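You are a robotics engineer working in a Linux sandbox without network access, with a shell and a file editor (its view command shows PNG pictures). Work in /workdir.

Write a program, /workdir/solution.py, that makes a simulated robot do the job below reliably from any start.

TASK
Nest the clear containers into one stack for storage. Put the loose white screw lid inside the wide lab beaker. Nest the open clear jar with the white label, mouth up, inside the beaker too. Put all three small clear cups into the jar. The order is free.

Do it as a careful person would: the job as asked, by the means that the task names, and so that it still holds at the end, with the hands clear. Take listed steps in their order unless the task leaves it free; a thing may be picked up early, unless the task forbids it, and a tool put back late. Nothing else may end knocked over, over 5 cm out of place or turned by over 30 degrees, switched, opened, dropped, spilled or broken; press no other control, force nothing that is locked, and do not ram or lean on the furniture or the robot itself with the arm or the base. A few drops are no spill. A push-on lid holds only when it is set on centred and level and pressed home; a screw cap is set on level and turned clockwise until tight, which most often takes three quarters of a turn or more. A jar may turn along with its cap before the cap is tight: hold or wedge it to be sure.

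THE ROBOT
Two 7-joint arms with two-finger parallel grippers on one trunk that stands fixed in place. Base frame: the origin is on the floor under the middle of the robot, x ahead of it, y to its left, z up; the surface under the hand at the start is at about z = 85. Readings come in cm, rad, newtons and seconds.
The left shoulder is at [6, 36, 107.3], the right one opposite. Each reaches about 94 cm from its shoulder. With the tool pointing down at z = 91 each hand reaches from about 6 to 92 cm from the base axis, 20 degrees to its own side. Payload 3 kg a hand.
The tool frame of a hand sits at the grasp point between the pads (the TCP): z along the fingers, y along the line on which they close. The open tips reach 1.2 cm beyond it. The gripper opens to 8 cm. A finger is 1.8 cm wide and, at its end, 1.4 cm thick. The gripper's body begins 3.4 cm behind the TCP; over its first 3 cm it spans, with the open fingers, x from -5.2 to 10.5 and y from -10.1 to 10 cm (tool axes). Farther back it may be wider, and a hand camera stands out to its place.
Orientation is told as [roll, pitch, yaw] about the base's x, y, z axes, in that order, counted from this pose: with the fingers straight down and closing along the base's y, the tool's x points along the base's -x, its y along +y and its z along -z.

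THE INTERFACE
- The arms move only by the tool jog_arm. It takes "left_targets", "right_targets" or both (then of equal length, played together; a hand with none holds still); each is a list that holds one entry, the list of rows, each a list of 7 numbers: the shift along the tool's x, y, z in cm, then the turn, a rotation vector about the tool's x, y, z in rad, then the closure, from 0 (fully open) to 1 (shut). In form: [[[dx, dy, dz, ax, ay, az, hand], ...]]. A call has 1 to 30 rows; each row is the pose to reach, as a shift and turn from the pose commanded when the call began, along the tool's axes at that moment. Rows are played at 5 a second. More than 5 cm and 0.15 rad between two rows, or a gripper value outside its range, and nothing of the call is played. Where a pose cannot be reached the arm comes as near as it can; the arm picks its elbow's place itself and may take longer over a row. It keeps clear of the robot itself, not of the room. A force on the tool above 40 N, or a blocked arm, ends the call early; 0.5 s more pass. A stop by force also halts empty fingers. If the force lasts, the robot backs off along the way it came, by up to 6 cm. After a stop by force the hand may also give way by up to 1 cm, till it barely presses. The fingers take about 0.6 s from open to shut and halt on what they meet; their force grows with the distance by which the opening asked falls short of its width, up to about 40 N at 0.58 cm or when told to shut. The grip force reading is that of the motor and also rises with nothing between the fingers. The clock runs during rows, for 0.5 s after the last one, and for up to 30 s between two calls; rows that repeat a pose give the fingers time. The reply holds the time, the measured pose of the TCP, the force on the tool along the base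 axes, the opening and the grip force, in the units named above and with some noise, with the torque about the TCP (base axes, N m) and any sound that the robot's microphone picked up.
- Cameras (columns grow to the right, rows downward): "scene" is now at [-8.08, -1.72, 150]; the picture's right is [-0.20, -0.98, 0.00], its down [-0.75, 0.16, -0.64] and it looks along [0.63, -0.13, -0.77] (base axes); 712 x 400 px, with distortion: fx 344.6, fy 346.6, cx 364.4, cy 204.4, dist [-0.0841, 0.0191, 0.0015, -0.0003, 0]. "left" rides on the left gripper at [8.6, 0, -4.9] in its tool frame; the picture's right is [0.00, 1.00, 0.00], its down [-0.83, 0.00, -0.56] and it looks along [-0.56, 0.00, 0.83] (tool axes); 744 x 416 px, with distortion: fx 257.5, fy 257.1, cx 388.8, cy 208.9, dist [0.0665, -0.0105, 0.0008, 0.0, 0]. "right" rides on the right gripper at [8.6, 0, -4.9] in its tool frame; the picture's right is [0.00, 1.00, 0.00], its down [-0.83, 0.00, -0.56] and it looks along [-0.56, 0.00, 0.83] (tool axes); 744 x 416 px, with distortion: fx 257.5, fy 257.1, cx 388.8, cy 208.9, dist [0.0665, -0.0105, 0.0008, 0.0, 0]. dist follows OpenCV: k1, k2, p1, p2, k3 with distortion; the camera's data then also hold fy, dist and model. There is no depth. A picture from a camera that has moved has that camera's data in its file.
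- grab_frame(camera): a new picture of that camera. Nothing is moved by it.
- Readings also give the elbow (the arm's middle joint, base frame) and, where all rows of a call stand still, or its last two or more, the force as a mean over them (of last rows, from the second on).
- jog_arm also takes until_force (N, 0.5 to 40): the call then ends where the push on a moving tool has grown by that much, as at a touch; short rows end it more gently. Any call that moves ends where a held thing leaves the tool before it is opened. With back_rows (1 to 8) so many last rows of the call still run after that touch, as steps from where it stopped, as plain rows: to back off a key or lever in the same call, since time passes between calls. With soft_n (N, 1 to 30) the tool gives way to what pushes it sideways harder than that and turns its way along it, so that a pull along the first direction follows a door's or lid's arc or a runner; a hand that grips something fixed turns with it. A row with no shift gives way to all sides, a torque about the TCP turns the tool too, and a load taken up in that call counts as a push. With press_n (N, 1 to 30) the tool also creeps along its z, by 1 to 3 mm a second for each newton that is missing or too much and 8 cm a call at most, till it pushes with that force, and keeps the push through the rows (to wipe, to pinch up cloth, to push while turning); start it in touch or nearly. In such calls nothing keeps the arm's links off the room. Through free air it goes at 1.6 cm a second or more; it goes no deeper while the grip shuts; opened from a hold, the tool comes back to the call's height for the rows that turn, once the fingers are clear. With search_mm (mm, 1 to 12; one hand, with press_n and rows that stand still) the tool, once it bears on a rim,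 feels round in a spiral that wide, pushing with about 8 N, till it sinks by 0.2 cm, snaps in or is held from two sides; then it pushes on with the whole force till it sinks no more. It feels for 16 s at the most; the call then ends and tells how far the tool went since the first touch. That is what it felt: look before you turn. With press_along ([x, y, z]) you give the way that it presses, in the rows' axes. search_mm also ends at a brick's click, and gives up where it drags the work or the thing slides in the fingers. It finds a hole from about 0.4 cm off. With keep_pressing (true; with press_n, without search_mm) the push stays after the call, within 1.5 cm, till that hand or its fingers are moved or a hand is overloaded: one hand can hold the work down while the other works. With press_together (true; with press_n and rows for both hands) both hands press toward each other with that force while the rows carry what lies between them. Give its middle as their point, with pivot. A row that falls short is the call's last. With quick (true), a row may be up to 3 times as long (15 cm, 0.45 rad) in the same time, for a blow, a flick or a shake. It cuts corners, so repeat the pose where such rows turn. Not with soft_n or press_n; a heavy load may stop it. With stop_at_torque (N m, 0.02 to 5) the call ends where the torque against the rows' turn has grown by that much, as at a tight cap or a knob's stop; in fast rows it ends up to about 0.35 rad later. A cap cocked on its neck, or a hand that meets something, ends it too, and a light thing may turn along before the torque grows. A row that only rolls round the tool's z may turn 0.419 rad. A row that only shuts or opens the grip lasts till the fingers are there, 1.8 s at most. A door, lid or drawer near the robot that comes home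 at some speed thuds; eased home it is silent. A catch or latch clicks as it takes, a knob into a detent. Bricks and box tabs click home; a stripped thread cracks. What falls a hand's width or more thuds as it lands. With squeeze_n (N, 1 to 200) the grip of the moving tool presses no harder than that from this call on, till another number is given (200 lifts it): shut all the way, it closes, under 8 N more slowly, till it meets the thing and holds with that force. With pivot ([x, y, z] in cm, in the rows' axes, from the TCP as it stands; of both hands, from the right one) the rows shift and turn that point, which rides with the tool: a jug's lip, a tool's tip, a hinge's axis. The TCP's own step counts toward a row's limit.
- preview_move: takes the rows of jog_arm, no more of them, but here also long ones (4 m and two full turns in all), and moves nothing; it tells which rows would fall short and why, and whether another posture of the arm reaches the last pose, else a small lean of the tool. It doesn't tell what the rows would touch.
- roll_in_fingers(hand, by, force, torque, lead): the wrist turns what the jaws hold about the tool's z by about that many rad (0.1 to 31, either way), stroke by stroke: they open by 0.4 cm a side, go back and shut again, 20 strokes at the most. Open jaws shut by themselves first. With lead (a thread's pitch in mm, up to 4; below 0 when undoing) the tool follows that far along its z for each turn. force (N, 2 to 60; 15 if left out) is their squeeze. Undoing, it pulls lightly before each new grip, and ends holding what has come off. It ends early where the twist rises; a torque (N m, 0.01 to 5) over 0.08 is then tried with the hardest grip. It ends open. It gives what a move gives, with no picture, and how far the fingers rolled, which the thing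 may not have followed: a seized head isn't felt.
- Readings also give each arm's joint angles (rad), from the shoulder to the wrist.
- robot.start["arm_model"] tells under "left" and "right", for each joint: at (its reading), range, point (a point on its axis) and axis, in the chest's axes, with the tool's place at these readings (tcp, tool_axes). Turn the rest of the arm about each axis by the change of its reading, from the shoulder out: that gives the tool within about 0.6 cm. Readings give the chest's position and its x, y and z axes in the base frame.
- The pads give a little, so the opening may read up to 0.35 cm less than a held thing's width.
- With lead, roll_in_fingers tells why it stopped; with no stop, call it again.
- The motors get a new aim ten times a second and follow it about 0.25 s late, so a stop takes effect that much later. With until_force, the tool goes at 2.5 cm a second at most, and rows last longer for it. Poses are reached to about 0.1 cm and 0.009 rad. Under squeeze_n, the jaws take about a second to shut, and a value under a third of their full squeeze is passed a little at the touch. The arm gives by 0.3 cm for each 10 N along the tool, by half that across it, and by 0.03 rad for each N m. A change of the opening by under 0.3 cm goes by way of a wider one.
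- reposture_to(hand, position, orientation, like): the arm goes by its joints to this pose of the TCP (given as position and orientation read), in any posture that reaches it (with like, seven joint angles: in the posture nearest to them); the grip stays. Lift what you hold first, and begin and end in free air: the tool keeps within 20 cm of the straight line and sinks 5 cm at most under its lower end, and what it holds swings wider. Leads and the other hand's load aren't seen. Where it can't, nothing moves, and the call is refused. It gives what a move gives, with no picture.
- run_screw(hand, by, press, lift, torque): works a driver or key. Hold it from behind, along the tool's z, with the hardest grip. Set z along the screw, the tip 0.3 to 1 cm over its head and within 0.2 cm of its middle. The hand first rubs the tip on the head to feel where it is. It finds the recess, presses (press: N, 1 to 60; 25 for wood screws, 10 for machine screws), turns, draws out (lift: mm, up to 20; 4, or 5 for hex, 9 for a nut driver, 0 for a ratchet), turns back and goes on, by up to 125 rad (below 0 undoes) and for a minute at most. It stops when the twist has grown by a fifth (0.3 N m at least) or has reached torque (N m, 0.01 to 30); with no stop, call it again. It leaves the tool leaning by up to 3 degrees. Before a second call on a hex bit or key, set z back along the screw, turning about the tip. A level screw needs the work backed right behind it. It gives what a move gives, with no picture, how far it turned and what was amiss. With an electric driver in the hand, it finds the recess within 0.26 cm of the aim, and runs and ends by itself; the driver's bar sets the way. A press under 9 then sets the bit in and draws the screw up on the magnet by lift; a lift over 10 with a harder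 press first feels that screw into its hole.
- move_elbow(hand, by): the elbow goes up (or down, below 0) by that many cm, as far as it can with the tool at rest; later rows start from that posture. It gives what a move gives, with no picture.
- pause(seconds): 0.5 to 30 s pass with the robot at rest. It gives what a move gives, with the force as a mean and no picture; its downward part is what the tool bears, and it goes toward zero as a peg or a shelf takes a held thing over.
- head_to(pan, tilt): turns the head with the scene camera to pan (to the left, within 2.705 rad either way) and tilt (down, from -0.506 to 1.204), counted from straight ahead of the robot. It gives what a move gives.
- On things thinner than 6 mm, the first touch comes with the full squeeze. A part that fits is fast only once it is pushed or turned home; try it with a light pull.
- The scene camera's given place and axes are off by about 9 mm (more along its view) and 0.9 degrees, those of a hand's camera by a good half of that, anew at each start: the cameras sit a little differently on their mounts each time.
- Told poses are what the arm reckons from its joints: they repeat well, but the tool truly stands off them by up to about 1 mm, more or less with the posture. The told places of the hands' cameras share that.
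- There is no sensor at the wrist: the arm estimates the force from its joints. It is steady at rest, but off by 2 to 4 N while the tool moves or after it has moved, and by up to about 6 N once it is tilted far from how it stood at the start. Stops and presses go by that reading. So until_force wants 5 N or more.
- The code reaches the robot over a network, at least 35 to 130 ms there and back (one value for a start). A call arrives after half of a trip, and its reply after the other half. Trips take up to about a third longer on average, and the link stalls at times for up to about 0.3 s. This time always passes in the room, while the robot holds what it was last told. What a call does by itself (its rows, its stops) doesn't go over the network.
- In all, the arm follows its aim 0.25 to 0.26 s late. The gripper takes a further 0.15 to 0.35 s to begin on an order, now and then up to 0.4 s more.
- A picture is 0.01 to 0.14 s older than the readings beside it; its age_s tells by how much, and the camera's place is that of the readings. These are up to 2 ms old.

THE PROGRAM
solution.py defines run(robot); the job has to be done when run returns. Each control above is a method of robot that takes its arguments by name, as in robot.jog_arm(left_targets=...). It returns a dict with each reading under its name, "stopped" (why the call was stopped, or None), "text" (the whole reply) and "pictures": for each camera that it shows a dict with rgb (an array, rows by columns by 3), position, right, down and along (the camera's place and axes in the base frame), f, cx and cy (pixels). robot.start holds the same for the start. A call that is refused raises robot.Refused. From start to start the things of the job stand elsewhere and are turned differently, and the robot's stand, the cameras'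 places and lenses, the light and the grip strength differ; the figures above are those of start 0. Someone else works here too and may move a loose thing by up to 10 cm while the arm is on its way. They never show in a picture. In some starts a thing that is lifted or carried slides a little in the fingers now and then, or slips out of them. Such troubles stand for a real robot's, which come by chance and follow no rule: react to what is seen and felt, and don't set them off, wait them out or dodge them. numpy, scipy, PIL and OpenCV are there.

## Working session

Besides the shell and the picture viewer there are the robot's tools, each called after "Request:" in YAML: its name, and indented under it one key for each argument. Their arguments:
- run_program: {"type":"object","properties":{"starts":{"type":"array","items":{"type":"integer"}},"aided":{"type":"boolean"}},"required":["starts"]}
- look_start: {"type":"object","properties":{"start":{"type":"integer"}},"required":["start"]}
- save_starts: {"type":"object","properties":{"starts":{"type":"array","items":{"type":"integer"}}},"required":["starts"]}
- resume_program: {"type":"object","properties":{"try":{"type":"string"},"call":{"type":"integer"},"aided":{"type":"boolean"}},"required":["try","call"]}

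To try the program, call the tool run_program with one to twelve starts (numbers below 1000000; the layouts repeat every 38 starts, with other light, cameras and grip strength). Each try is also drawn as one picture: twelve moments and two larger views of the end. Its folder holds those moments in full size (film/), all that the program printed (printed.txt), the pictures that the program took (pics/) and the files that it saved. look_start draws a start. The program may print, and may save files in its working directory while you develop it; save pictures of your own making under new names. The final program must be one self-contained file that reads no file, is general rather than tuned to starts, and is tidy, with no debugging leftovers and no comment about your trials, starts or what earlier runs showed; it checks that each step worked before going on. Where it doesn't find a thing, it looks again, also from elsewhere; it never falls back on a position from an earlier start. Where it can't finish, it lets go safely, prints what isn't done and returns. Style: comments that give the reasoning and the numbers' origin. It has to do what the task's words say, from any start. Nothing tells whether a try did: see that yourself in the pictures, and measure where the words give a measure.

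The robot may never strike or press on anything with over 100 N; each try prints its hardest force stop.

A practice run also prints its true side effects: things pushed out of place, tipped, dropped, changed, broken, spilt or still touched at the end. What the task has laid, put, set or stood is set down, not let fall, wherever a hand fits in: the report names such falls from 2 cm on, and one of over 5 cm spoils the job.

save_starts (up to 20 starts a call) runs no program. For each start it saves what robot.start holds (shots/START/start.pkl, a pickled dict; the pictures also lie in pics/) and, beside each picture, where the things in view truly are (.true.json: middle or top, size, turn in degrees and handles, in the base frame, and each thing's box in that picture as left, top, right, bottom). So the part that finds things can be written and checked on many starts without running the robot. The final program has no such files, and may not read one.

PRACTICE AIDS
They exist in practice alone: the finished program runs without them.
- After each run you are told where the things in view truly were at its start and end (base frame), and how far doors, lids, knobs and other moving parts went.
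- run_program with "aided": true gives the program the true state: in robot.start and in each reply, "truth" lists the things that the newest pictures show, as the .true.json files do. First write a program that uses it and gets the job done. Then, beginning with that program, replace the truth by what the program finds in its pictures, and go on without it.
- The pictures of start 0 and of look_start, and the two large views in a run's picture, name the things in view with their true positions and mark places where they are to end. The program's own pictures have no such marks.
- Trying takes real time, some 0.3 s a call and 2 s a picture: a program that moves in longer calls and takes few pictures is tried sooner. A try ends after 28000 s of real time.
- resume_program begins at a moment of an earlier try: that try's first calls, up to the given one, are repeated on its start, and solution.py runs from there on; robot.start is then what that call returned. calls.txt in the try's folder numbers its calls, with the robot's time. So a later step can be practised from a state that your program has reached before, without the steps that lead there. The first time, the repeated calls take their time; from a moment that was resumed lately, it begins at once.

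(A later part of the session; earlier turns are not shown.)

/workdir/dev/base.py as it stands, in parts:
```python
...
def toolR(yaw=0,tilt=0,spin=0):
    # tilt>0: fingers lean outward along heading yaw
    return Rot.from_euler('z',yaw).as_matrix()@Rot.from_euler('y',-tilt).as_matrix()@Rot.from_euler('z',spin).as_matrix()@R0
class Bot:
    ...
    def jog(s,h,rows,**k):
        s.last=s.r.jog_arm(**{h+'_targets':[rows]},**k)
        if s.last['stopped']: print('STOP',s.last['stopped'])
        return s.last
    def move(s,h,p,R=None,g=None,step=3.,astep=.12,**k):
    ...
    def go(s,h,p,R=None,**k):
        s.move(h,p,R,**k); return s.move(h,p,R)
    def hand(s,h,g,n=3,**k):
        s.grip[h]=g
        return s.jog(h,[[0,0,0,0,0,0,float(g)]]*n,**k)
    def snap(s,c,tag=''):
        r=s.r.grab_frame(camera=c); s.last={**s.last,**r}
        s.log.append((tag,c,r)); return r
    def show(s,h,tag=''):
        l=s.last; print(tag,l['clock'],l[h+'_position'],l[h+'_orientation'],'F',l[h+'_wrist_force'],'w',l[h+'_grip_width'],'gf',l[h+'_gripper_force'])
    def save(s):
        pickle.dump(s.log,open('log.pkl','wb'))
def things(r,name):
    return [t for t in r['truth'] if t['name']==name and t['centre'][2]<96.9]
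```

```bash
cd /workdir; cat runs/006_start0/printed.txt
```

```text
gripped 13.1 [66.09, -8.08, 87.07] [0.0, 0.0, 1.572] F [-1.0, 0.0, 1.0] w 5.12 gf 11.9
lifted 16.3 [65.98, -8.08, 105.96] [-0.003, -0.004, 1.571] F [-1.4, 1.1, -0.4] w 5.12 gf 12.0
down 24.8 [64.43, 3.27, 95.92] [0.003, 0.0, 0.0] F [-0.1, 0.8, 0.1] w 5.08 gf 12.2
['clock: 26.7', "right joints allow a turn about the tool's z of: [1.571, -4.538]"]
      lid [64.6, 3.3, 86.1] 0 173.0 [85.4, 86.9]
      nozzle tip jar [63.0, 15.6, 89.4] 0 -175.0 [85.0, 93.8]
      purge cup [70.9, 13.1, 87.0] 0 -77.0 [85.0, 89.0]
      purge cup [72.5, -24.1, 87.0] 0 103.0 [85.0, 89.0]
      purge cup [80.2, -7.5, 87.0] 0 39.0 [85.0, 89.0]
gripped 36.6 [63.03, 15.66, 94.04] [-0.005, 0.0, 0.0] F [-0.4, -0.4, -0.5] w 4.58 gf 18.5
lifted 39.2 [62.92, 15.57, 105.99] [0.002, 0.0, 0.0] F [-0.1, 0.0, 0.1] w 4.58 gf 18.3
down 46.2 [64.39, 3.29, 95.9] [0.002, 0.0, 0.0] F [-1.1, -0.6, 4.2] w 4.58 gf 18.7
      lid [64.6, 3.2, 86.1] 0 173.0 [85.4, 86.9]
      nozzle tip jar [64.3, 3.3, 91.3] 0 -175.0 [86.9, 95.7]
      purge cup [70.9, 13.1, 87.0] 0 -77.0 [85.0, 89.0]
      purge cup [72.5, -24.1, 87.0] 0 103.0 [85.0, 89.0]
      purge cup [80.2, -7.5, 87.0] 0 39.0 [85.0, 89.0]
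gripped 60.1 [72.51, -24.07, 89.62] [0.002, -0.002, 0.007] F [0.1, 0.7, -0.7] w 3.64 gf 11.8
lifted 63.0 [72.48, -24.11, 105.96] [-0.007, 0.002, 0.0] F [0.3, 0.3, -1.1] w 3.64 gf 12.0
down 69.9 [64.3, 3.38, 97.17] [0.004, 0.002, -0.002] F [-1.1, -0.1, 0.0] w 3.6 gf 12.5
['clock: 71.9', "right joints allow a turn about the tool's z of: [1.571, -4.538]"]
      lid [64.6, 3.2, 86.1] 0 173.0 [85.4, 86.9]
      nozzle tip jar [64.3, 3.3, 91.3] 0 -175.0 [86.9, 95.7]
      purge cup [70.9, 13.1, 87.0] 0 -77.0 [85.0, 89.0]
      purge cup [64.2, 3.7, 89.3] 0 111.0 [87.3, 91.3]
      purge cup [80.2, -7.5, 87.0] 0 39.0 [85.0, 89.0]
gripped 84.6 [72.92, -13.17, 89.66] [-0.002, 0.005, 0.002] F [-0.9, -1.0, -0.4] w 0.0 gf 22.3
lifted 87.3 [72.9, -13.18, 105.95] [0.0, 0.002, -0.006] F [-0.7, 1.6, -1.4] w 0.0 gf 22.4
      lid [64.6, 3.2, 86.1] 0 173.0 [85.4, 86.9]
      nozzle tip jar [64.3, 3.3, 91.3] 0 -175.0 [86.9, 95.7]
      purge cup [70.9, 13.1, 87.0] 0 -77.0 [85.0, 89.0]
      purge cup [64.2, 3.7, 89.3] 0 111.0 [87.3, 91.3]
      purge cup [80.2, -7.5, 87.0] 0 39.0 [85.0, 89.0]
push 100.9 [64.31, 3.36, 101.13] [-0.99, -0.26, 0.66] 0.0
push 100.6 [64.31, 3.37, 100.79] [-0.35, -0.03, -0.4] 0.0
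push 100.3 [64.3, 3.36, 100.47] [-0.61, -0.75, -0.24] 0.0
push 100.0 [64.32, 3.37, 100.25] [-0.12, 0.26, 0.12] 0.0
push 99.7 [64.32, 3.37, 99.9] [0.4, 0.94, 1.49] 0.0
push 99.4 [64.33, 3.37, 99.61] [-0.67, 0.69, 0.13] 0.0
push 99.1 [64.32, 3.4, 99.29] [0.14, 0.63, 0.75] 0.0
push 98.8 [64.33, 3.38, 98.96] [-0.15, 0.45, 1.71] 0.0
push 98.5 [64.33, 3.4, 98.7] [0.4, 0.52, 0.66] 0.0
push 98.2 [64.29, 3.28, 98.37] [0.6, -0.33, -0.58] 0.0
push 97.9 [64.31, 3.31, 98.14] [0.1, 0.21, -0.78] 0.0
push 97.6 [64.3, 3.32, 97.81] [0.25, 0.36, 0.24] 0.0
push 97.3 [64.32, 3.32, 97.51] [-0.3, 0.11, 0.38] 0.0
      lid [64.6, 3.2, 86.1] 0 173.0 [85.4, 86.9]
      nozzle tip jar [64.3, 3.3, 91.3] 0 -175.0 [86.9, 95.7]
      purge cup [70.9, 13.1, 87.0] 0 -77.0 [85.0, 89.0]
      purge cup [64.2, 3.7, 89.3] 0 111.0 [87.3, 91.3]
      purge cup [80.2, -7.5, 87.0] 0 39.0 [85.0, 89.0]
      lid [64.6, 3.2, 86.1] 0 173.0 [85.4, 86.9]
      nozzle tip jar [64.3, 3.3, 91.3] 0 -175.0 [86.9, 95.7]
      purge cup [70.9, 13.1, 87.0] 0 -77.0 [85.0, 89.0]
      purge cup [64.2, 3.7, 89.3] 0 111.0 [87.3, 91.3]
      purge cup [80.2, -7.5, 87.0] 0 39.0 [85.0, 89.0]
      lid [64.6, 3.2, 86.1] 0 173.0 [85.4, 86.9]
      nozzle tip jar [64.3, 3.3, 91.3] 0 -175.0 [86.9, 95.7]
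      purge cup [70.9, 13.1, 87.0] 0 -77.0 [85.0, 89.0]
      purge cup [64.2, 3.7, 89.3] 0 111.0 [87.3, 91.3]
      purge cup [80.2, -7.5, 87.0] 0 39.0 [85.0, 89.0]
      lid [64.6, 3.2, 86.1] 0 173.0 [85.4, 86.9]
      nozzle tip jar [64.3, 3.3, 91.3] 0 -175.0 [86.9, 95.7]
      purge cup [70.9, 13.1, 87.0] 0 -77.0 [85.0, 89.0]
      purge cup [64.2, 3.7, 89.3] 0 111.0 [87.3, 91.3]
      purge cup [80.2, -7.5, 87.0] 0 39.0 [85.0, 89.0]
gripped 191.9 [71.15, 13.02, 90.67] [-0.042, -0.01, -0.6] F [-2.0, 1.4, 33.3] w 0.0 gf 23.3
lifted 194.4 [70.54, 12.54, 105.12] [0.047, 0.014, -0.604] F [-1.3, 1.3, -1.1] w 0.0 gf 23.4
      lid [64.0, 2.6, 86.1] 0 174.0 [85.4, 86.9]
      nozzle tip jar [63.8, 2.6, 91.3] 0 -173.0 [86.9, 95.7]
      purge cup [70.9, 13.1, 87.0] 0 -77.0 [85.0, 89.0]
      purge cup [63.7, 3.0, 89.3] 0 112.0 [87.3, 91.3]
      purge cup [80.2, -7.5, 87.0] 0 39.0 [85.0, 89.0]
push 100.9 [64.31, 3.26, 101.15] [-0.54, 0.68, 0.46] 0.0
push 100.6 [64.31, 3.3, 100.82] [0.34, 1.42, 0.49] 0.0
push 100.3 [64.33, 3.28, 100.5] [0.31, 2.06, 0.17] 0.0
push 100.0 [64.33, 3.28, 100.22] [0.03, 1.2, -0.03] 0.0
push 99.7 [64.33, 3.29, 99.92] [-0.99, 1.15, -0.17] 0.0
push 99.4 [64.35, 3.28, 99.59] [-0.68, -0.04, -1.33] 0.0
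push 99.1 [64.36, 3.28, 99.27] [-0.81, 1.03, -0.09] 0.0
push 98.8 [64.38, 3.26, 99.01] [-1.26, 1.88, 1.09] 0.0
push 98.5 [64.35, 3.27, 98.71] [-1.15, 0.79, 0.65] 0.0
push 98.2 [64.37, 3.27, 98.38] [-0.44, -0.36, 0.93] 0.0
push 97.9 [64.32, 3.26, 98.06] [-1.12, 1.14, -0.59] 0.0
push 97.6 [64.33, 3.26, 97.81] [-1.38, 1.67, 0.01] 0.0
push 97.3 [64.33, 3.27, 97.49] [-1.06, 1.96, -0.89] 0.0
      lid [64.0, 2.6, 86.1] 0 174.0 [85.4, 86.9]
      nozzle tip jar [63.8, 2.6, 91.3] 0 -173.0 [86.9, 95.7]
      purge cup [70.9, 13.1, 87.0] 0 -77.0 [85.0, 89.0]
      purge cup [63.7, 3.0, 89.3] 0 112.0 [87.3, 91.3]
      purge cup [80.2, -7.5, 87.0] 0 39.0 [85.0, 89.0]
      lid [64.0, 2.6, 86.1] 0 174.0 [85.4, 86.9]
      nozzle tip jar [63.8, 2.6, 91.3] 0 -173.0 [86.9, 95.7]
      purge cup [70.9, 13.1, 87.0] 0 -77.0 [85.0, 89.0]
      purge cup [63.7, 3.0, 89.3] 0 112.0 [87.3, 91.3]
      purge cup [80.2, -7.5, 87.0] 0 39.0 [85.0, 89.0]
```

```bash
cd /workdir; cat > dev/e5.py <<'E'
def pr(b,h='right',names=('purge cup',)):
    r=b.snap(h)
    print('    t=',b.last['clock'],[(t['centre'],t.get('tilt'),t.get('yaw')) for t in r['truth'] if t['name'] in names])
    return r
def run(robot):
    b=Bot(robot); h='right'
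    b.move('left',[55,40,122],toolR())
    R=toolR()
    def near(r,p): return min((t['centre'] for t in things(r,'purge cup')),key=lambda c:np.linalg.norm(np.array(c)-[*p,87]))[:2]
    def pick(h,p,z,R,sq=8,pre=0.):
        b.move(h,[*p,104],R,g=pre); p=near(pr(b),p); b.go(h,[*p,z+3],R); b.go(h,[*p,z],R,step=1.5)
        b.hand(h,1.,squeeze_n=sq); b.show(h,'gripped')
        b.move(h,[*p,z+3],R,step=1); b.move(h,[*p,100],R); b.show(h,'lifted')
    pick(h,[72.5,-24.1],89.6,R,sq=10,pre=.2)
    B=near(pr(b),[72.9,-13.2])
    for d in ([.15,0],[.3,0],[0,.15],[0,.3],[-.25,0],[0,0]):
        p=np.array(B)+d
        b.go(h,[*p,94.5],R); b.move(h,[*p,94.0],R); b.show(h,'above %s'%d)
        b.move(h,[*p,92.5 if any(d) else 91.5],R,step=.3,until_force=5 if any(d) else 10); b.show(h,'   down'); pr(b)
        b.move(h,[*p,95],R,step=1); r=pr(b); B=near(r,B)
    b.move(h,[*p,99],R,step=1)
    for i in range(4):
        robot.pause(seconds=10 if i<2 else 30); pr(b)
    b.save()
E
cat dev/base.py dev/e5.py > solution.py
```

```text
(no output)
```

Request:
run_program:
  starts: [0]
  aided: true

```text
start 0: the program ran to its end; ended at 132 s after 62 calls; force stops 0; side effects: cup is still touched; picture: runs/007_start0/film.png
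truly, at the start (base frame, cm): lid middle [66.0, -8.0, 85.7], turned -90.0 degrees; lab beaker middle [64.4, 3.3, 89.7], turned 13.0 degrees; nozzle tip jar middle [63.0, 15.6, 89.4], turned -175.0 degrees; purge cup middle [70.9, 13.1, 87.0], turned -77.0 degrees; purge cup middle [72.5, -24.1, 87.0], turned 103.0 degrees; purge cup middle [72.9, -13.2, 87.0], turned 37.0 degrees; lid middle [91.0, -12.0, 97.3], turned -90.0 degrees; sponge middle [81.0, -26.0, 86.6]; nozzle tip middle [79.0, 23.0, 86.5], turned -90.0 degrees; nozzle tip middle [79.0, 19.5, 86.5], turned -90.0 degrees; lab balance tare button middle [89.4, 26.0, 91.1], slid to -0.0 (shut 0.0, open 0.2); alcohol bottle middle [91.0, -12.0, 91.4], turned -90.0 degrees; pre-inked stamp middle [79.5, 47.0, 88.7], turned -85.0 degrees; nozzle tip middle [79.0, 16.0, 86.5], turned -90.0 degrees; lot card middle [72.0, 50.0, 85.0], turned -86.0 degrees; nozzle tip middle [79.0, 12.5, 86.5], turned -90.0 degrees
truly, at the end (base frame, cm): lid middle [66.0, -8.0, 85.7], turned -90.0 degrees; lab beaker middle [64.4, 3.3, 89.7], turned 13.0 degrees; nozzle tip jar middle [63.0, 15.6, 89.4], turned -175.0 degrees; purge cup middle [70.9, 13.1, 87.0], turned -77.0 degrees; purge cup middle [77.4, -12.0, 97.3], turned 108.0 degrees; purge cup middle [77.9, -11.8, 87.0], turned 38.0 degrees; lid middle [91.0, -12.0, 97.3], turned -90.0 degrees; alcohol bottle middle [91.0, -12.0, 91.4], turned -90.0 degrees; sponge middle [81.0, -26.0, 86.6]; white print button middle [99.0, 3.5, 96.6], slid to -0.0 (shut 0.0, open 0.4); nozzle tip middle [79.0, 12.5, 86.5], turned -90.0 degrees; degreaser spray bottle middle [97.0, -32.0, 96.2], turned 110.0 degrees; nozzle tip middle [79.0, 16.0, 86.5], turned -90.0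 degrees; label printer middle [101.3, 5.5, 90.5], turned -90.0 degrees; printer power switch middle [102.5, 9.5, 97.0], turned to 90.0 degrees (shut 0.0, open 90.0); nozzle tip middle [79.0, 19.5, 86.5], turned -90.0 degrees
truly, parts that move: lab balance tare button slides from 0 (shut) to 2 (open) mm: -0 at the start, -0 to -0 on the way, -0 at the end; degreaser spray bottle trigger turns from 0 (shut) to 20 (open) degrees: -0 at the start, -0 to -0 on the way, -0 at the end; white print button slides from 0 (shut) to 4 (open) mm: -0 at the start, -0 to -0 on the way, -0 at the end; printer power switch turns from 0 (shut) to 90 (open) degrees: 90 at the start, 90 to 90 on the way, 90 at the end
 0.0] F [-0.7, 0.4, -1.1] w 3.7 gf 6.9
    t= 23.5 [([70.9, 13.1, 87.0], 0, -77.0), ([73.7, -13.2, 90.9], 5, 103.0), ([73.7, -13.2, 87.0], 0, 37.0)]
    t= 24.6 [([70.9, 13.1, 87.0], 0, -77.0), ([73.5, -13.2, 92.5], 5, 103.0), ([73.7, -13.2, 87.0], 0, 37.0)]
above [0, 0.15] 27.0 [73.76, -13.07, 94.07] [0.0, -0.001, 0.0] F [-0.8, 0.9, 0.2] w 3.7 gf 7.4
   down 28.7 [73.71, -13.01, 92.6] [0.0, -0.001, 0.0] F [0.4, -0.7, 2.7] w 3.72 gf 7.0
    t= 28.7 [([70.9, 13.1, 87.0], 0, -77.0), ([74.1, -13.0, 90.1], 10, 104.0), ([74.3, -13.0, 87.0], 1, 38.0)]
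    t= 30.0 [([70.9, 13.1, 87.0], 0, -77.0), ([74.0, -13.1, 92.3], 10, 104.0), ([74.2, -13.0, 87.0], 0, 38.0)]
above [0, 0.3] 32.4 [74.21, -12.66, 93.97] [0.0, -0.002, 0.0] F [-1.1, 0.3, 0.4] w 3.72 gf 8.1
STOP stopped in row 5 (right hand): the force on the tool changed by as much as was asked; the commanded pose now lies on the row's line, as far along as the tool got
   down 34.0 [74.26, -12.66, 93.05] [0.0, -0.002, 0.0] F [-0.2, -0.2, 0.6] w 3.72 gf 7.2
    t= 34.0 [([70.9, 13.1, 87.0], 0, -77.0), ([74.9, -12.6, 90.6], 19, 104.0), ([74.8, -12.7, 87.2], 12, 37.0)]
    t= 35.1 [([70.9, 13.1, 87.0], 0, -77.0), ([74.8, -12.6, 92.5], 19, 104.0), ([75.2, -12.5, 87.0], 0, 36.0)]
above [-0.25, 0] 37.5 [75.06, -12.44, 94.05] [0.0, -0.004, 0.0] F [-0.9, 1.4, -0.3] w 3.72 gf 7.1
   down 39.3 [74.88, -12.55, 92.67] [0.002, -0.005, 0.0] F [-0.7, 1.1, 3.7] w 3.7 gf 7.2
    t= 39.3 [([70.9, 13.1, 87.0], 0, -77.0), ([75.8, -12.4, 90.3], 28, 105.0), ([76.4, -12.2, 87.0], 0, 35.0)]
    t= 40.5 [([70.9, 13.1, 87.0], 0, -77.0), ([75.8, -12.4, 92.4], 28, 105.0), ([76.3, -12.2, 87.0], 0, 35.0)]
above [0, 0] 42.9 [76.29, -12.21, 93.94] [-0.007, -0.003, 0.0] F [-1.6, 0.0, -0.2] w 3.7 gf 7.8
   down 45.8 [76.39, -12.13, 91.95] [0.009, -0.005, 0.002] F [-2.0, 2.1, 4.8] w 3.63 gf 9.9
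    t= 45.8 [([70.9, 13.1, 87.0], 0, -77.0), ([77.5, -11.9, 90.2], 38, 108.0), ([78.1, -11.7, 87.0], 1, 37.0)]
    t= 47.3 [([70.9, 13.1, 87.0], 0, -77.0), ([77.3, -12.0, 92.9], 37, 108.0), ([77.9, -11.8, 87.0], 0, 38.0)]
    t= 49.0 [([70.9, 13.1, 87.0], 0, -77.0), ([77.4, -12.0, 97.3], 37, 108.0), ([77.9, -11.8, 87.0], 0, 38.0)]
    t= 49.0 [([70.9, 13.1, 87.0], 0, -77.0), ([77.4, -12.0, 97.3], 37, 108.0), ([77.9, -11.8, 87.0], 0, 38.0)]
    t= 49.0 [([70.9, 13.1, 87.0], 0, -77.0), ([77.4, -12.0, 97.3], 37, 108.0), ([77.9, -11.8, 87.0], 0, 38.0)]
    t= 49.0 [([70.9, 13.1, 87.0], 0, -77.0), ([77.4, -12.0, 97.3], 37, 108.0), ([77.9, -11.8, 87.0], 0, 38.0)]
```

```bash
cd /workdir; cat runs/007_start0/printed.txt | cut -c1-220
```

```text
    t= 3.6 [([70.9, 13.1, 87.0], 0, -77.0), ([72.5, -24.1, 87.0], 0, 103.0), ([72.9, -13.2, 87.0], 0, 37.0)]
gripped 10.7 [72.48, -24.1, 89.58] [0.0, 0.003, 0.0] F [0.2, 0.5, 1.5] w 3.7 gf 7.2
lifted 13.4 [72.5, -24.13, 100.04] [0.002, 0.0, 0.0] F [-1.5, -0.1, -0.7] w 3.7 gf 7.2
    t= 13.4 [([70.9, 13.1, 87.0], 0, -77.0), ([72.5, -24.2, 97.5], 0, 103.0), ([72.9, -13.2, 87.0], 0, 37.0)]
above [0.15, 0] 16.6 [73.06, -13.2, 93.98] [0.0, 0.002, 0.0] F [-0.6, -0.2, 0.7] w 3.7 gf 7.0
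   down 18.2 [73.05, -13.17, 92.48] [0.0, 0.002, 0.0] F [-0.5, 1.0, 1.0] w 3.7 gf 7.0
    t= 18.2 [([70.9, 13.1, 87.0], 0, -77.0), ([73.1, -13.2, 89.9], 0, 103.0), ([73.1, -13.2, 87.0], 0, 37.0)]
    t= 19.5 [([70.9, 13.1, 87.0], 0, -77.0), ([73.1, -13.2, 92.5], 1, 103.0), ([73.1, -13.2, 87.0], 0, 37.0)]
above [0.3, 0] 21.9 [73.43, -13.18, 94.07] [0.0, 0.002, 0.0] F [0.2, 0.1, 1.6] w 3.7 gf 7.5
STOP stopped in row 5 (right hand): the force on the tool changed by as much as was asked; the commanded pose now lies on the row's line, as far along as the tool got
   down 23.5 [73.48, -13.19, 93.43] [0.0, -0.001, 0.0] F [-0.7, 0.4, -1.1] w 3.7 gf 6.9
    t= 23.5 [([70.9, 13.1, 87.0], 0, -77.0), ([73.7, -13.2, 90.9], 5, 103.0), ([73.7, -13.2, 87.0], 0, 37.0)]
    t= 24.6 [([70.9, 13.1, 87.0], 0, -77.0), ([73.5, -13.2, 92.5], 5, 103.0), ([73.7, -13.2, 87.0], 0, 37.0)]
above [0, 0.15] 27.0 [73.76, -13.07, 94.07] [0.0, -0.001, 0.0] F [-0.8, 0.9, 0.2] w 3.7 gf 7.4
   down 28.7 [73.71, -13.01, 92.6] [0.0, -0.001, 0.0] F [0.4, -0.7, 2.7] w 3.72 gf 7.0
    t= 28.7 [([70.9, 13.1, 87.0], 0, -77.0), ([74.1, -13.0, 90.1], 10, 104.0), ([74.3, -13.0, 87.0], 1, 38.0)]
    t= 30.0 [([70.9, 13.1, 87.0], 0, -77.0), ([74.0, -13.1, 92.3], 10, 104.0), ([74.2, -13.0, 87.0], 0, 38.0)]
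above [0, 0.3] 32.4 [74.21, -12.66, 93.97] [0.0, -0.002, 0.0] F [-1.1, 0.3, 0.4] w 3.72 gf 8.1
STOP stopped in row 5 (right hand): the force on the tool changed by as much as was asked; the commanded pose now lies on the row's line, as far along as the tool got
   down 34.0 [74.26, -12.66, 93.05] [0.0, -0.002, 0.0] F [-0.2, -0.2, 0.6] w 3.72 gf 7.2
    t= 34.0 [([70.9, 13.1, 87.0], 0, -77.0), ([74.9, -12.6, 90.6], 19, 104.0), ([74.8, -12.7, 87.2], 12, 37.0)]
    t= 35.1 [([70.9, 13.1, 87.0], 0, -77.0), ([74.8, -12.6, 92.5], 19, 104.0), ([75.2, -12.5, 87.0], 0, 36.0)]
above [-0.25, 0] 37.5 [75.06, -12.44, 94.05] [0.0, -0.004, 0.0] F [-0.9, 1.4, -0.3] w 3.72 gf 7.1
   down 39.3 [74.88, -12.55, 92.67] [0.002, -0.005, 0.0] F [-0.7, 1.1, 3.7] w 3.7 gf 7.2
    t= 39.3 [([70.9, 13.1, 87.0], 0, -77.0), ([75.8, -12.4, 90.3], 28, 105.0), ([76.4, -12.2, 87.0], 0, 35.0)]
    t= 40.5 [([70.9, 13.1, 87.0], 0, -77.0), ([75.8, -12.4, 92.4], 28, 105.0), ([76.3, -12.2, 87.0], 0, 35.0)]
above [0, 0] 42.9 [76.29, -12.21, 93.94] [-0.007, -0.003, 0.0] F [-1.6, 0.0, -0.2] w 3.7 gf 7.8
   down 45.8 [76.39, -12.13, 91.95] [0.009, -0.005, 0.002] F [-2.0, 2.1, 4.8] w 3.63 gf 9.9
    t= 45.8 [([70.9, 13.1, 87.0], 0, -77.0), ([77.5, -11.9, 90.2], 38, 108.0), ([78.1, -11.7, 87.0], 1, 37.0)]
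    t= 47.3 [([70.9, 13.1, 87.0], 0, -77.0), ([77.3, -12.0, 92.9], 37, 108.0), ([77.9, -11.8, 87.0], 0, 38.0)]
    t= 49.0 [([70.9, 13.1, 87.0], 0, -77.0), ([77.4, -12.0, 97.3], 37, 108.0), ([77.9, -11.8, 87.0], 0, 38.0)]
    t= 49.0 [([70.9, 13.1, 87.0], 0, -77.0), ([77.4, -12.0, 97.3], 37, 108.0), ([77.9, -11.8, 87.0], 0, 38.0)]
    t= 49.0 [([70.9, 13.1, 87.0], 0, -77.0), ([77.4, -12.0, 97.3], 37, 108.0), ([77.9, -11.8, 87.0], 0, 38.0)]
    t= 49.0 [([70.9, 13.1, 87.0], 0, -77.0), ([77.4, -12.0, 97.3], 37, 108.0), ([77.9, -11.8, 87.0], 0, 38.0)]
```

```bash
cd /workdir; cat > dev/e6.py <<'E'
def pr(b,h='right',names=('purge cup',)):
    r=b.snap(h)
    print('    t=',b.last['clock'],[(t['centre'],t.get('tilt'),t.get('yaw')) for t in r['truth'] if t['name'] in names])
    return r
def run(robot):
    b=Bot(robot); h='right'
    b.move('left',[55,40,122],toolR())
    R=toolR()
    def near(r,p): return min((t['centre'] for t in things(r,'purge cup')),key=lambda c:np.linalg.norm(np.array(c)-[*p,87]))[:2]
    def pick(h,p,z,R,sq=8,pre=0.):
        b.move(h,[*p,104],R,g=pre); p=near(pr(b),p); b.go(h,[*p,z+3],R); b.go(h,[*p,z],R,step=1.5)
        b.hand(h,1.,squeeze_n=sq); b.show(h,'gripped')
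        b.move(h,[*p,z+3],R,step=1); b.move(h,[*p,100],R); b.show(h,'lifted')
    pick(h,[72.5,-24.1],89.6,R,sq=10,pre=.2)
    p=near(pr(b),[72.9,-13.2])
    b.go(h,[*p,94.5],R); b.move(h,[*p,92.4],R,step=.5); b.hand(h,.4); b.move(h,[*p,94],R); pr(b)
    b.hand(h,1-2.6/8)
    b.move(h,[*p,91.5],R,step=.2,until_force=10); b.show(h,'pressed'); print(b.last['text']); pr(b)
    b.move(h,[*p,94],R); b.hand(h,.3); p=near(pr(b),p)
    b.go(h,[*p,92.2],R); b.hand(h,1.,squeeze_n=10); b.show(h,'gripped')
    b.move(h,[*p,93.5],R,step=.5)
    for i in range(4):
        b.last=robot.pause(seconds=5 if i<2 else 15); pr(b)
    b.jog(h,[[0,0,-3*(i%2),0,0,0,1.] for i in range(9)]); pr(b)
    b.move(h,[*p,92.3],R,step=.5); b.hand(h,.3); b.move(h,[*p,110],R);b.move(h,[55,-30,115],R)
    h='left'
    for (yaw,tilt,spin,g) in [(0,0,0,1.),(0,.7,0,1.),(np.pi/2,-.9,0,1.),(np.pi/2,0,0,1.)]:
        pass
    P=[62,38]
    for name,R,g in [('down',toolR(),1.),('cam side .5',toolR(0,.5),1.),('cam side .8',toolR(0,.8),1.),('y side .5',toolR(0,.5,-np.pi/2),1.),('back side .7',toolR(0,.7,-np.pi),1.),('back side 1.0',toolR(0,1.0,-np.pi),1.)]:
        P=[70,36] 
        b.move(h,[P[0]-5,P[1],102],g=g); b.go(h,[P[0]-5,P[1],102],R); b.go(h,[*P,93.5],R)
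        b.move(h,[*P,85],R,step=.5,until_force=6); b.show(h,name); print(b.last[h+'_joint angles'],b.last[h+'_moment']); b.snap('scene')
        b.move(h,[*P,95],R)
    b.save()
E
cat dev/base.py dev/e6.py > solution.py
```

```text
(no output)
```

Request:
run_program:
  starts: [0]
  aided: true

```text
start 0: the program ran to its end; ended at 159 s after 89 calls; force stops 1, the hardest at 40 N; side effects: none; picture: runs/008_start0/film.png
truly, at the start (base frame, cm): lid middle [66.0, -8.0, 85.7], turned -90.0 degrees; lab beaker middle [64.4, 3.3, 89.7], turned 13.0 degrees; nozzle tip jar middle [63.0, 15.6, 89.4], turned -175.0 degrees; purge cup middle [70.9, 13.1, 87.0], turned -77.0 degrees; purge cup middle [72.5, -24.1, 87.0], turned 103.0 degrees; purge cup middle [72.9, -13.2, 87.0], turned 37.0 degrees; lid middle [91.0, -12.0, 97.3], turned -90.0 degrees; sponge middle [81.0, -26.0, 86.6]; nozzle tip middle [79.0, 23.0, 86.5], turned -90.0 degrees; nozzle tip middle [79.0, 19.5, 86.5], turned -90.0 degrees; lab balance tare button middle [89.4, 26.0, 91.1], slid to -0.0 (shut 0.0, open 0.2); alcohol bottle middle [91.0, -12.0, 91.4], turned -90.0 degrees; pre-inked stamp middle [79.5, 47.0, 88.7], turned -85.0 degrees; nozzle tip middle [79.0, 16.0, 86.5], turned -90.0 degrees; lot card middle [72.0, 50.0, 85.0], turned -86.0 degrees; nozzle tip middle [79.0, 12.5, 86.5], turned -90.0 degrees
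truly, at the end (base frame, cm): lid middle [66.0, -8.0, 85.7], turned -90.0 degrees; lab beaker middle [64.4, 3.3, 89.7], turned 13.0 degrees; nozzle tip jar middle [63.0, 15.6, 89.4], turned -175.0 degrees; purge cup middle [70.9, 13.1, 87.0], turned -77.0 degrees; purge cup middle [66.0, -20.9, 87.0], turned 108.0 degrees; purge cup middle [72.9, -13.2, 87.0], turned 37.0 degrees; pre-inked stamp middle [79.5, 47.0, 88.7], turned -85.0 degrees; lot card middle [72.0, 50.0, 85.0], turned -86.0 degrees; nozzle tip middle [79.0, 23.0, 86.5], turned -90.0 degrees; nozzle tip middle [79.0, 19.5, 86.5], turned -90.0 degrees; lab balance tare button middle [89.4, 26.0, 91.1], slid to -0.0 (shut 0.0, open 0.2); nozzle tip middle [79.0, 16.0, 86.5], turned -90.0 degrees; nozzle tip middle [79.0, 12.5, 86.5], turned -90.0 degrees; balance pan middle [101.5, 32.0, 94.3], turned -90.0 degrees; curing box plug middle [95.8, 55.0, 90.2], turned -90.0 degrees; curing box cord middle [90.8, 59.4, 85.8]
truly, parts that move: lab balance tare button slides from 0 (shut) to 2 (open) mm: -0 at the start, -0 to -0 on the way, -0 at the end; degreaser spray bottle trigger turns from 0 (shut) to 20 (open) degrees: -0 at the start, -0 to -0 on the way, -0 at the end; white print button slides from 0 (shut) to 4 (open) mm: -0 at the start, -0 to -0 on the way, -0 at the end; printer power switch turns from 0 (shut) to 90 (open) degrees: 90 at the start, 90 to 90 on the way, 90 at the end
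9, 87.0], 0, 108.0), ([72.9, -13.2, 87.0], 0, 37.0)]
    t= 50.1 [([70.9, 13.1, 87.0], 0, -77.0), ([66.0, -20.9, 87.0], 0, 108.0), ([72.9, -13.2, 87.0], 0, 37.0)]
    t= 65.7 [([70.9, 13.1, 87.0], 0, -77.0), ([66.0, -20.9, 87.0], 0, 108.0), ([72.9, -13.2, 87.0], 0, 37.0)]
    t= 81.4 [([70.9, 13.1, 87.0], 0, -77.0), ([66.0, -20.9, 87.0], 0, 108.0), ([72.9, -13.2, 87.0], 0, 37.0)]
    t= 84.0 [([70.9, 13.1, 87.0], 0, -77.0), ([66.0, -20.9, 87.0], 0, 108.0), ([72.9, -13.2, 87.0], 0, 37.0)]
STOP stopped in row 18 (left hand): the force on the tool changed by as much as was asked; the commanded pose now lies on the row's line, as far along as the tool got
down 101.0 [70.04, 35.96, 86.28] [-0.002, -0.004, -0.007] F [-0.4, 1.1, -0.5] w 0.0 gf 30.5
[0.037, 0.545, -0.038, 1.868, 0.033, 0.726, -0.028] [-0.08, -0.25, -0.05]
STOP stopped in row 16 (left hand): the force on the tool passed its limit at 40 N (the readings are from after the stop); the commanded pose is now the measured one
cam side .5 111.5 [70.05, 35.97, 86.54] [0.0, -0.501, 0.003] F [-1.1, 2.5, -0.1] w 0.38 gf 0.1
[0.017, 0.489, -0.009, 2.197, 0.059, -0.045, -0.045] [-0.19, -0.22, -0.14]
STOP stopped in row 17 (left hand): the force on the tool changed by as much as was asked; the commanded pose now lies on the row's line, as far along as the tool got
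cam side .8 122.0 [69.89, 35.97, 86.53] [-0.002, -0.799, 0.005] F [-0.1, 1.7, 1.2] w 0.0 gf 0.2
[-0.12, 0.588, 0.159, 2.272, 0.147, -0.52, -0.176] [-0.23, 0.03, -0.13]
STOP stopped in row 16 (left hand): the force on the tool changed by as much as was asked; the commanded pose now lies on the row's line, as far along as the tool got
y side .5 134.6 [70.0, 36.05, 86.79] [0.503, 0.002, -1.57] F [1.0, 1.1, 0.8] w 0.0 gf 0.1
[-0.803, 0.667, 0.73, 2.047, -1.408, 0.288, -0.541] [-0.09, -0.03, -0.05]
STOP stopped in row 17 (left hand): the force on the tool changed by as much as was asked; the commanded pose now lies on the row's line, as far along as the tool got
back side .7 147.5 [69.91, 36.1, 86.54] [-0.002, 0.698, 3.14] F [-0.8, 1.7, -0.2] w 0.0 gf 0.1
[-1.012, 0.84, 0.955, 2.039, -2.061, 0.391, -1.665] [-0.16, -0.21, -0.04]
STOP stopped in row 16 (left hand): the force on the tool changed by as much as was asked; the commanded pose now lies on the row's line, as far along as the tool got
back side 1.0 157.8 [69.99, 36.03, 86.89] [0.0, 0.991, -3.138] F [-1.8, 1.3, 2.2] w 0.0 gf 0.2
[-1.129, 0.958, 1.082, 2.101, -2.704, 0.553, -1.206] [-0.08, 0.18, -0.27]
```

```bash
cd /workdir; cat runs/008_start0/printed.txt | cut -c1-220
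```

```text
    t= 3.6 [([70.9, 13.1, 87.0], 0, -77.0), ([72.5, -24.1, 87.0], 0, 103.0), ([72.9, -13.2, 87.0], 0, 37.0)]
gripped 12.9 [72.49, -24.05, 89.63] [0.0, 0.003, 0.0] F [-0.2, 0.1, 1.3] w 0.0 gf 20.3
lifted 15.2 [72.56, -24.17, 99.99] [0.002, 0.0, 0.0] F [-0.5, -0.1, -1.1] w 0.0 gf 20.3
    t= 15.2 [([70.9, 13.1, 87.0], 0, -77.0), ([66.0, -20.9, 87.0], 0, 108.0), ([72.9, -13.2, 87.0], 0, 37.0)]
    t= 21.9 [([70.9, 13.1, 87.0], 0, -77.0), ([66.0, -20.9, 87.0], 0, 108.0), ([72.9, -13.2, 87.0], 0, 37.0)]
pressed 28.7 [72.92, -13.18, 91.44] [0.0, 0.002, 0.0] F [0.0, -0.2, 0.8] w 2.58 gf 0.1
clock: 28.7
left_position: [55.0, 40.04, 121.99]
left_orientation: [0.0, 0.0, 0.002]
left_wrist_force: [-0.4, 0.3, -1.7]
left_moment: [0.02, -0.16, -0.09]
left_grip_width: 8.0
left_gripper_force: 0.0
left_joint angles: [0.021, -0.22, -0.091, 1.93, -0.021, 1.429, -0.065]
left_elbow: [7.11, 36.7, 139.89]
right_position: [72.92, -13.18, 91.44]
right_orientation: [0.0, 0.002, 0.0]
right_wrist_force: [0.0, -0.2, 0.8]
right_moment: [0.08, -0.09, 0.12]
right_grip_width: 2.58
right_gripper_force: 0.1
right_joint angles: [0.283, 0.653, 0.056, 1.529, -0.04, 0.962, 0.351]
right_elbow: [30.6, -28.4, 127.4]
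right joints allow a turn about the tool's z of: [1.92, -4.363]
chest position: [0.0, 0.01, 107.29]
chest axes: [[1.0, 0.0, 0.0], [0.0, 1.0, 0.0], [0.0, 0.0, 1.0]]
head pan, tilt: [-0.204, 0.878]
    t= 28.7 [([70.9, 13.1, 87.0], 0, -77.0), ([66.0, -20.9, 87.0], 0, 108.0), ([72.9, -13.2, 87.0], 0, 37.0)]
    t= 31.1 [([70.9, 13.1, 87.0], 0, -77.0), ([66.0, -20.9, 87.0], 0, 108.0), ([72.9, -13.2, 87.0], 0, 37.0)]
gripped 37.7 [72.95, -13.19, 92.06] [-0.005, 0.002, 0.0] F [0.0, -1.2, 0.0] w 0.0 gf 10.2
    t= 44.5 [([70.9, 13.1, 87.0], 0, -77.0), ([66.0, -20.9, 87.0], 0, 108.0), ([72.9, -13.2, 87.0], 0, 37.0)]
    t= 50.1 [([70.9, 13.1, 87.0], 0, -77.0), ([66.0, -20.9, 87.0], 0, 108.0), ([72.9, -13.2, 87.0], 0, 37.0)]
    t= 65.7 [([70.9, 13.1, 87.0], 0, -77.0), ([66.0, -20.9, 87.0], 0, 108.0), ([72.9, -13.2, 87.0], 0, 37.0)]
    t= 81.4 [([70.9, 13.1, 87.0], 0, -77.0), ([66.0, -20.9, 87.0], 0, 108.0), ([72.9, -13.2, 87.0], 0, 37.0)]
    t= 84.0 [([70.9, 13.1, 87.0], 0, -77.0), ([66.0, -20.9, 87.0], 0, 108.0), ([72.9, -13.2, 87.0], 0, 37.0)]
STOP stopped in row 18 (left hand): the force on the tool changed by as much as was asked; the commanded pose now lies on the row's line, as far along as the tool got
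down 101.0 [70.04, 35.96, 86.28] [-0.002, -0.004, -0.007] F [-0.4, 1.1, -0.5] w 0.0 gf 30.5
[0.037, 0.545, -0.038, 1.868, 0.033, 0.726, -0.028] [-0.08, -0.25, -0.05]
STOP stopped in row 16 (left hand): the force on the tool passed its limit at 40 N (the readings are from after the stop); the commanded pose is now the measured one
cam side .5 111.5 [70.05, 35.97, 86.54] [0.0, -0.501, 0.003] F [-1.1, 2.5, -0.1] w 0.38 gf 0.1
[0.017, 0.489, -0.009, 2.197, 0.059, -0.045, -0.045] [-0.19, -0.22, -0.14]
STOP stopped in row 17 (left hand): the force on the tool changed by as much as was asked; the commanded pose now lies on the row's line, as far along as the tool got
cam side .8 122.0 [69.89, 35.97, 86.53] [-0.002, -0.799, 0.005] F [-0.1, 1.7, 1.2] w 0.0 gf 0.2
[-0.12, 0.588, 0.159, 2.272, 0.147, -0.52, -0.176] [-0.23, 0.03, -0.13]
STOP stopped in row 16 (left hand): the force on the tool changed by as much as was asked; the commanded pose now lies on the row's line, as far along as the tool got
y side .5 134.6 [70.0, 36.05, 86.79] [0.503, 0.002, -1.57] F [1.0, 1.1, 0.8] w 0.0 gf 0.1
[-0.803, 0.667, 0.73, 2.047, -1.408, 0.288, -0.541] [-0.09, -0.03, -0.05]
STOP stopped in row 17 (left hand): the force on the tool changed by as much as was asked; the commanded pose now lies on the row's line, as far along as the tool got
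back side .7 147.5 [69.91, 36.1, 86.54] [-0.002, 0.698, 3.14] F [-0.8, 1.7, -0.2] w 0.0 gf 0.1
[-1.012, 0.84, 0.955, 2.039, -2.061, 0.391, -1.665] [-0.16, -0.21, -0.04]
STOP stopped in row 16 (left hand): the force on the tool changed by as much as was asked; the commanded pose now lies on the row's line, as far along as the tool got
back side 1.0 157.8 [69.99, 36.03, 86.89] [0.0, 0.991, -3.138] F [-1.8, 1.3, 2.2] w 0.0 gf 0.2
[-1.129, 0.958, 1.082, 2.101, -2.704, 0.553, -1.206] [-0.08, 0.18, -0.27]
```

```bash
cd /workdir; cat > dev/e6.py <<'E'
def pr(b,h='right',names=('purge cup',)):
    r=b.snap(h)
    print('    t=',b.last['clock'],[(t['centre'],t.get('tilt'),t.get('yaw')) for t in r['truth'] if t['name'] in names])
    return r
def run(robot):
    b=Bot(robot); h='right'
    b.move('left',[55,40,122],toolR())
    R=toolR()
    def near(r,p): return min((t['centre'] for t in things(r,'purge cup')),key=lambda c:np.linalg.norm(np.array(c)-[*p,87]))[:2]
    def pick(h,p,z,R,sq=8,pre=0.):
        b.move(h,[*p,104],R,g=pre); p=near(pr(b),p); b.move(h,[*p,z+4],R); p=near(pr(b),p); b.go(h,[*p,z+3],R); b.go(h,[*p,z],R,step=1.5)
        b.hand(h,1.,squeeze_n=sq); b.show(h,'gripped')
        b.move(h,[*p,z+3],R,step=1); b.move(h,[*p,96],R); b.show(h,'lifted')
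    pick(h,[72.5,-24.1],89.6,R,sq=10,pre=.2)
    p=near(pr(b),[72.9,-13.2])
    b.go(h,[*p,94.5],R); b.move(h,[*p,92.4],R,step=.5); b.hand(h,.4); b.move(h,[*p,94],R); pr(b)
    b.hand(h,1-2.6/8)
    b.move(h,[*p,91.5],R,step=.1,until_force=10); b.show(h,'pressed'); print(b.last['text'][:300]); pr(b)
    b.move(h,[*p,94],R); b.hand(h,.3); p=near(pr(b),p)
    b.go(h,[*p,92.2],R); b.hand(h,1.,squeeze_n=10); b.show(h,'gripped')
    b.move(h,[*p,93.5],R,step=.5)
    for i in range(4):
        b.last=robot.pause(seconds=5 if i<2 else 15); pr(b)
    b.jog(h,[[0,0,-3*(i%2),0,0,0,1.] for i in range(9)]); pr(b)
    b.move(h,[*p,92.3],R,step=.5); b.hand(h,.3); b.move(h,[*p,110],R);b.move(h,[55,-30,115],R)
    h='left'
    b.move(h,[45,36,100],R,g=0.)
    for d in (0.3,4.2,5.5,8):
        b.go(h,[49,36,85-d] if d>1 else [54,36,85-d],R)
        b.move(h,[57.9 if d>1 else 59,36,85-d],R,step=.3,until_force=6); b.show(h,'edge %s'%d)
        b.move(h,[49,36,85-d],R)
    b.move(h,[45,36,100],R)
    b.save()
E
cat dev/base.py dev/e6.py > solution.py
```

```text
(no output)
```

Request:
run_program:
  starts: [0]
  aided: true

```text
start 0: the program ran to its end; ended at 129 s after 61 calls; force stops 0; side effects: none; picture: runs/009_start0/film.png
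truly, at the start (base frame, cm): lid middle [66.0, -8.0, 85.7], turned -90.0 degrees; lab beaker middle [64.4, 3.3, 89.7], turned 13.0 degrees; nozzle tip jar middle [63.0, 15.6, 89.4], turned -175.0 degrees; purge cup middle [70.9, 13.1, 87.0], turned -77.0 degrees; purge cup middle [72.5, -24.1, 87.0], turned 103.0 degrees; purge cup middle [72.9, -13.2, 87.0], turned 37.0 degrees; lid middle [91.0, -12.0, 97.3], turned -90.0 degrees; sponge middle [81.0, -26.0, 86.6]; nozzle tip middle [79.0, 23.0, 86.5], turned -90.0 degrees; nozzle tip middle [79.0, 19.5, 86.5], turned -90.0 degrees; lab balance tare button middle [89.4, 26.0, 91.1], slid to -0.0 (shut 0.0, open 0.2); alcohol bottle middle [91.0, -12.0, 91.4], turned -90.0 degrees; pre-inked stamp middle [79.5, 47.0, 88.7], turned -85.0 degrees; nozzle tip middle [79.0, 16.0, 86.5], turned -90.0 degrees; lot card middle [72.0, 50.0, 85.0], turned -86.0 degrees; nozzle tip middle [79.0, 12.5, 86.5], turned -90.0 degrees
truly, at the end (base frame, cm): lid middle [66.0, -8.0, 85.7], turned -90.0 degrees; lab beaker middle [64.4, 3.3, 89.7], turned 13.0 degrees; nozzle tip jar middle [63.0, 15.6, 89.4], turned -175.0 degrees; purge cup middle [70.9, 13.1, 87.0], turned -77.0 degrees; purge cup middle [72.6, -20.1, 87.0], turned 109.0 degrees; purge cup middle [72.9, -13.2, 87.0], turned 37.0 degrees; lot card middle [72.0, 50.0, 85.0], turned -86.0 degrees; pre-inked stamp middle [79.5, 47.0, 88.7], turned -85.0 degrees; sponge middle [81.0, -26.0, 86.6]; nozzle tip middle [79.0, 23.0, 86.5], turned -90.0 degrees; nozzle tip middle [79.0, 19.5, 86.5], turned -90.0 degrees; nozzle tip middle [79.0, 16.0, 86.5], turned -90.0 degrees; nozzle tip middle [79.0, 12.5, 86.5], turned -90.0 degrees; lid middle [91.0, -12.0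, 97.3], turned -90.0 degrees; degreaser spray bottle trigger middle [98.0, -34.9, 103.0], turned to -0.0 degrees (shut 0.0, open 20.0)
truly, parts that move: lab balance tare button slides from 0 (shut) to 2 (open) mm: -0 at the start, -0 to -0 on the way, -0 at the end; degreaser spray bottle trigger turns from 0 (shut) to 20 (open) degrees: -0 at the start, -0 to -0 on the way, -0 at the end; white print button slides from 0 (shut) to 4 (open) mm: -0 at the start, -0 to -0 on the way, -0 at the end; printer power switch turns from 0 (shut) to 90 (open) degrees: 90 at the start, 90 to 90 on the way, 90 at the end
5, -24.1, 87.0], 0, 103.0), ([72.9, -13.2, 87.0], 0, 37.0)]
gripped 11.6 [72.55, -24.1, 89.61] [0.0, -0.005, 0.0] F [-0.7, 0.7, 3.9] w 3.7 gf 6.9
lifted 13.7 [72.48, -24.1, 95.99] [0.002, 0.0, 0.0] F [-0.3, -0.1, -0.2] w 3.7 gf 7.3
    t= 13.7 [([70.9, 13.1, 87.0], 0, -77.0), ([72.4, -24.2, 93.4], 0, 103.0), ([72.9, -13.2, 87.0], 0, 37.0)]
STOP stopped in row 4 (right hand): the held thing left the tool; the commanded pose is now the measured one
    t= 20.7 [([70.9, 13.1, 87.0], 0, -77.0), ([72.6, -20.1, 87.0], 0, 109.0), ([72.9, -13.2, 87.0], 0, 37.0)]
pressed 29.8 [72.85, -13.22, 91.42] [0.002, 0.0, -0.001] F [0.6, 1.0, 0.2] w 2.56 gf 0.2
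clock: 29.8
left_position: [55.0, 40.03, 121.99]
left_orientation: [0.0, 0.0, 0.002]
left_wrist_force: [-0.7, 1.8, -2.5]
left_moment: [-0.32, -0.27, 0.01]
left_grip_width: 8.0
left_gripper_force: 0.0
left_joint angles: [0.021, -0.22, -0.091, 1.93, -0.021, 1.429, -0.065]
left_elbow: [7.11, 36.7, 139.
    t= 29.8 [([70.9, 13.1, 87.0], 0, -77.0), ([72.6, -20.1, 87.0], 0, 109.0), ([72.9, -13.2, 87.0], 0, 37.0)]
    t= 32.6 [([70.9, 13.1, 87.0], 0, -77.0), ([72.6, -20.1, 87.0], 0, 109.0), ([72.9, -13.2, 87.0], 0, 37.0)]
gripped 39.0 [72.92, -13.22, 92.17] [0.002, 0.0, 0.009] F [-0.9, -0.5, -0.2] w 0.0 gf 3.7
    t= 45.7 [([70.9, 13.1, 87.0], 0, -77.0), ([72.6, -20.1, 87.0], 0, 109.0), ([72.9, -13.2, 87.0], 0, 37.0)]
    t= 51.4 [([70.9, 13.1, 87.0], 0, -77.0), ([72.6, -20.1, 87.0], 0, 109.0), ([72.9, -13.2, 87.0], 0, 37.0)]
    t= 67.0 [([70.9, 13.1, 87.0], 0, -77.0), ([72.6, -20.1, 87.0], 0, 109.0), ([72.9, -13.2, 87.0], 0, 37.0)]
    t= 82.6 [([70.9, 13.1, 87.0], 0, -77.0), ([72.6, -20.1, 87.0], 0, 109.0), ([72.9, -13.2, 87.0], 0, 37.0)]
    t= 85.2 [([70.9, 13.1, 87.0], 0, -77.0), ([72.6, -20.1, 87.0], 0, 109.0), ([72.9, -13.2, 87.0], 0, 37.0)]
edge 0.3 101.1 [58.98, 36.07, 84.77] [0.0, 0.0, 0.0] F [0.0, 0.2, -0.1] w 8.0 gf 0.2
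edge 4.2 110.8 [57.92, 36.01, 80.85] [-0.002, -0.004, 0.0] F [-1.4, 1.9, -0.7] w 8.0 gf 0.1
STOP stopped in row 22 (left hand): the force on the tool changed by as much as was asked; the commanded pose now lies on the row's line, as far along as the tool got
edge 5.5 118.4 [54.85, 36.05, 79.45] [-0.002, -0.007, 0.0] F [0.2, 0.5, -0.8] w 8.0 gf 0.0
STOP stopped in row 22 (left hand): the force on the tool changed by as much as was asked; the commanded pose now lies on the row's line, as far along as the tool got
edge 8 125.8 [54.88, 36.0, 77.06] [0.003, -0.007, 0.0] F [-1.0, 1.6, 1.7] w 8.0 gf 0.2
```

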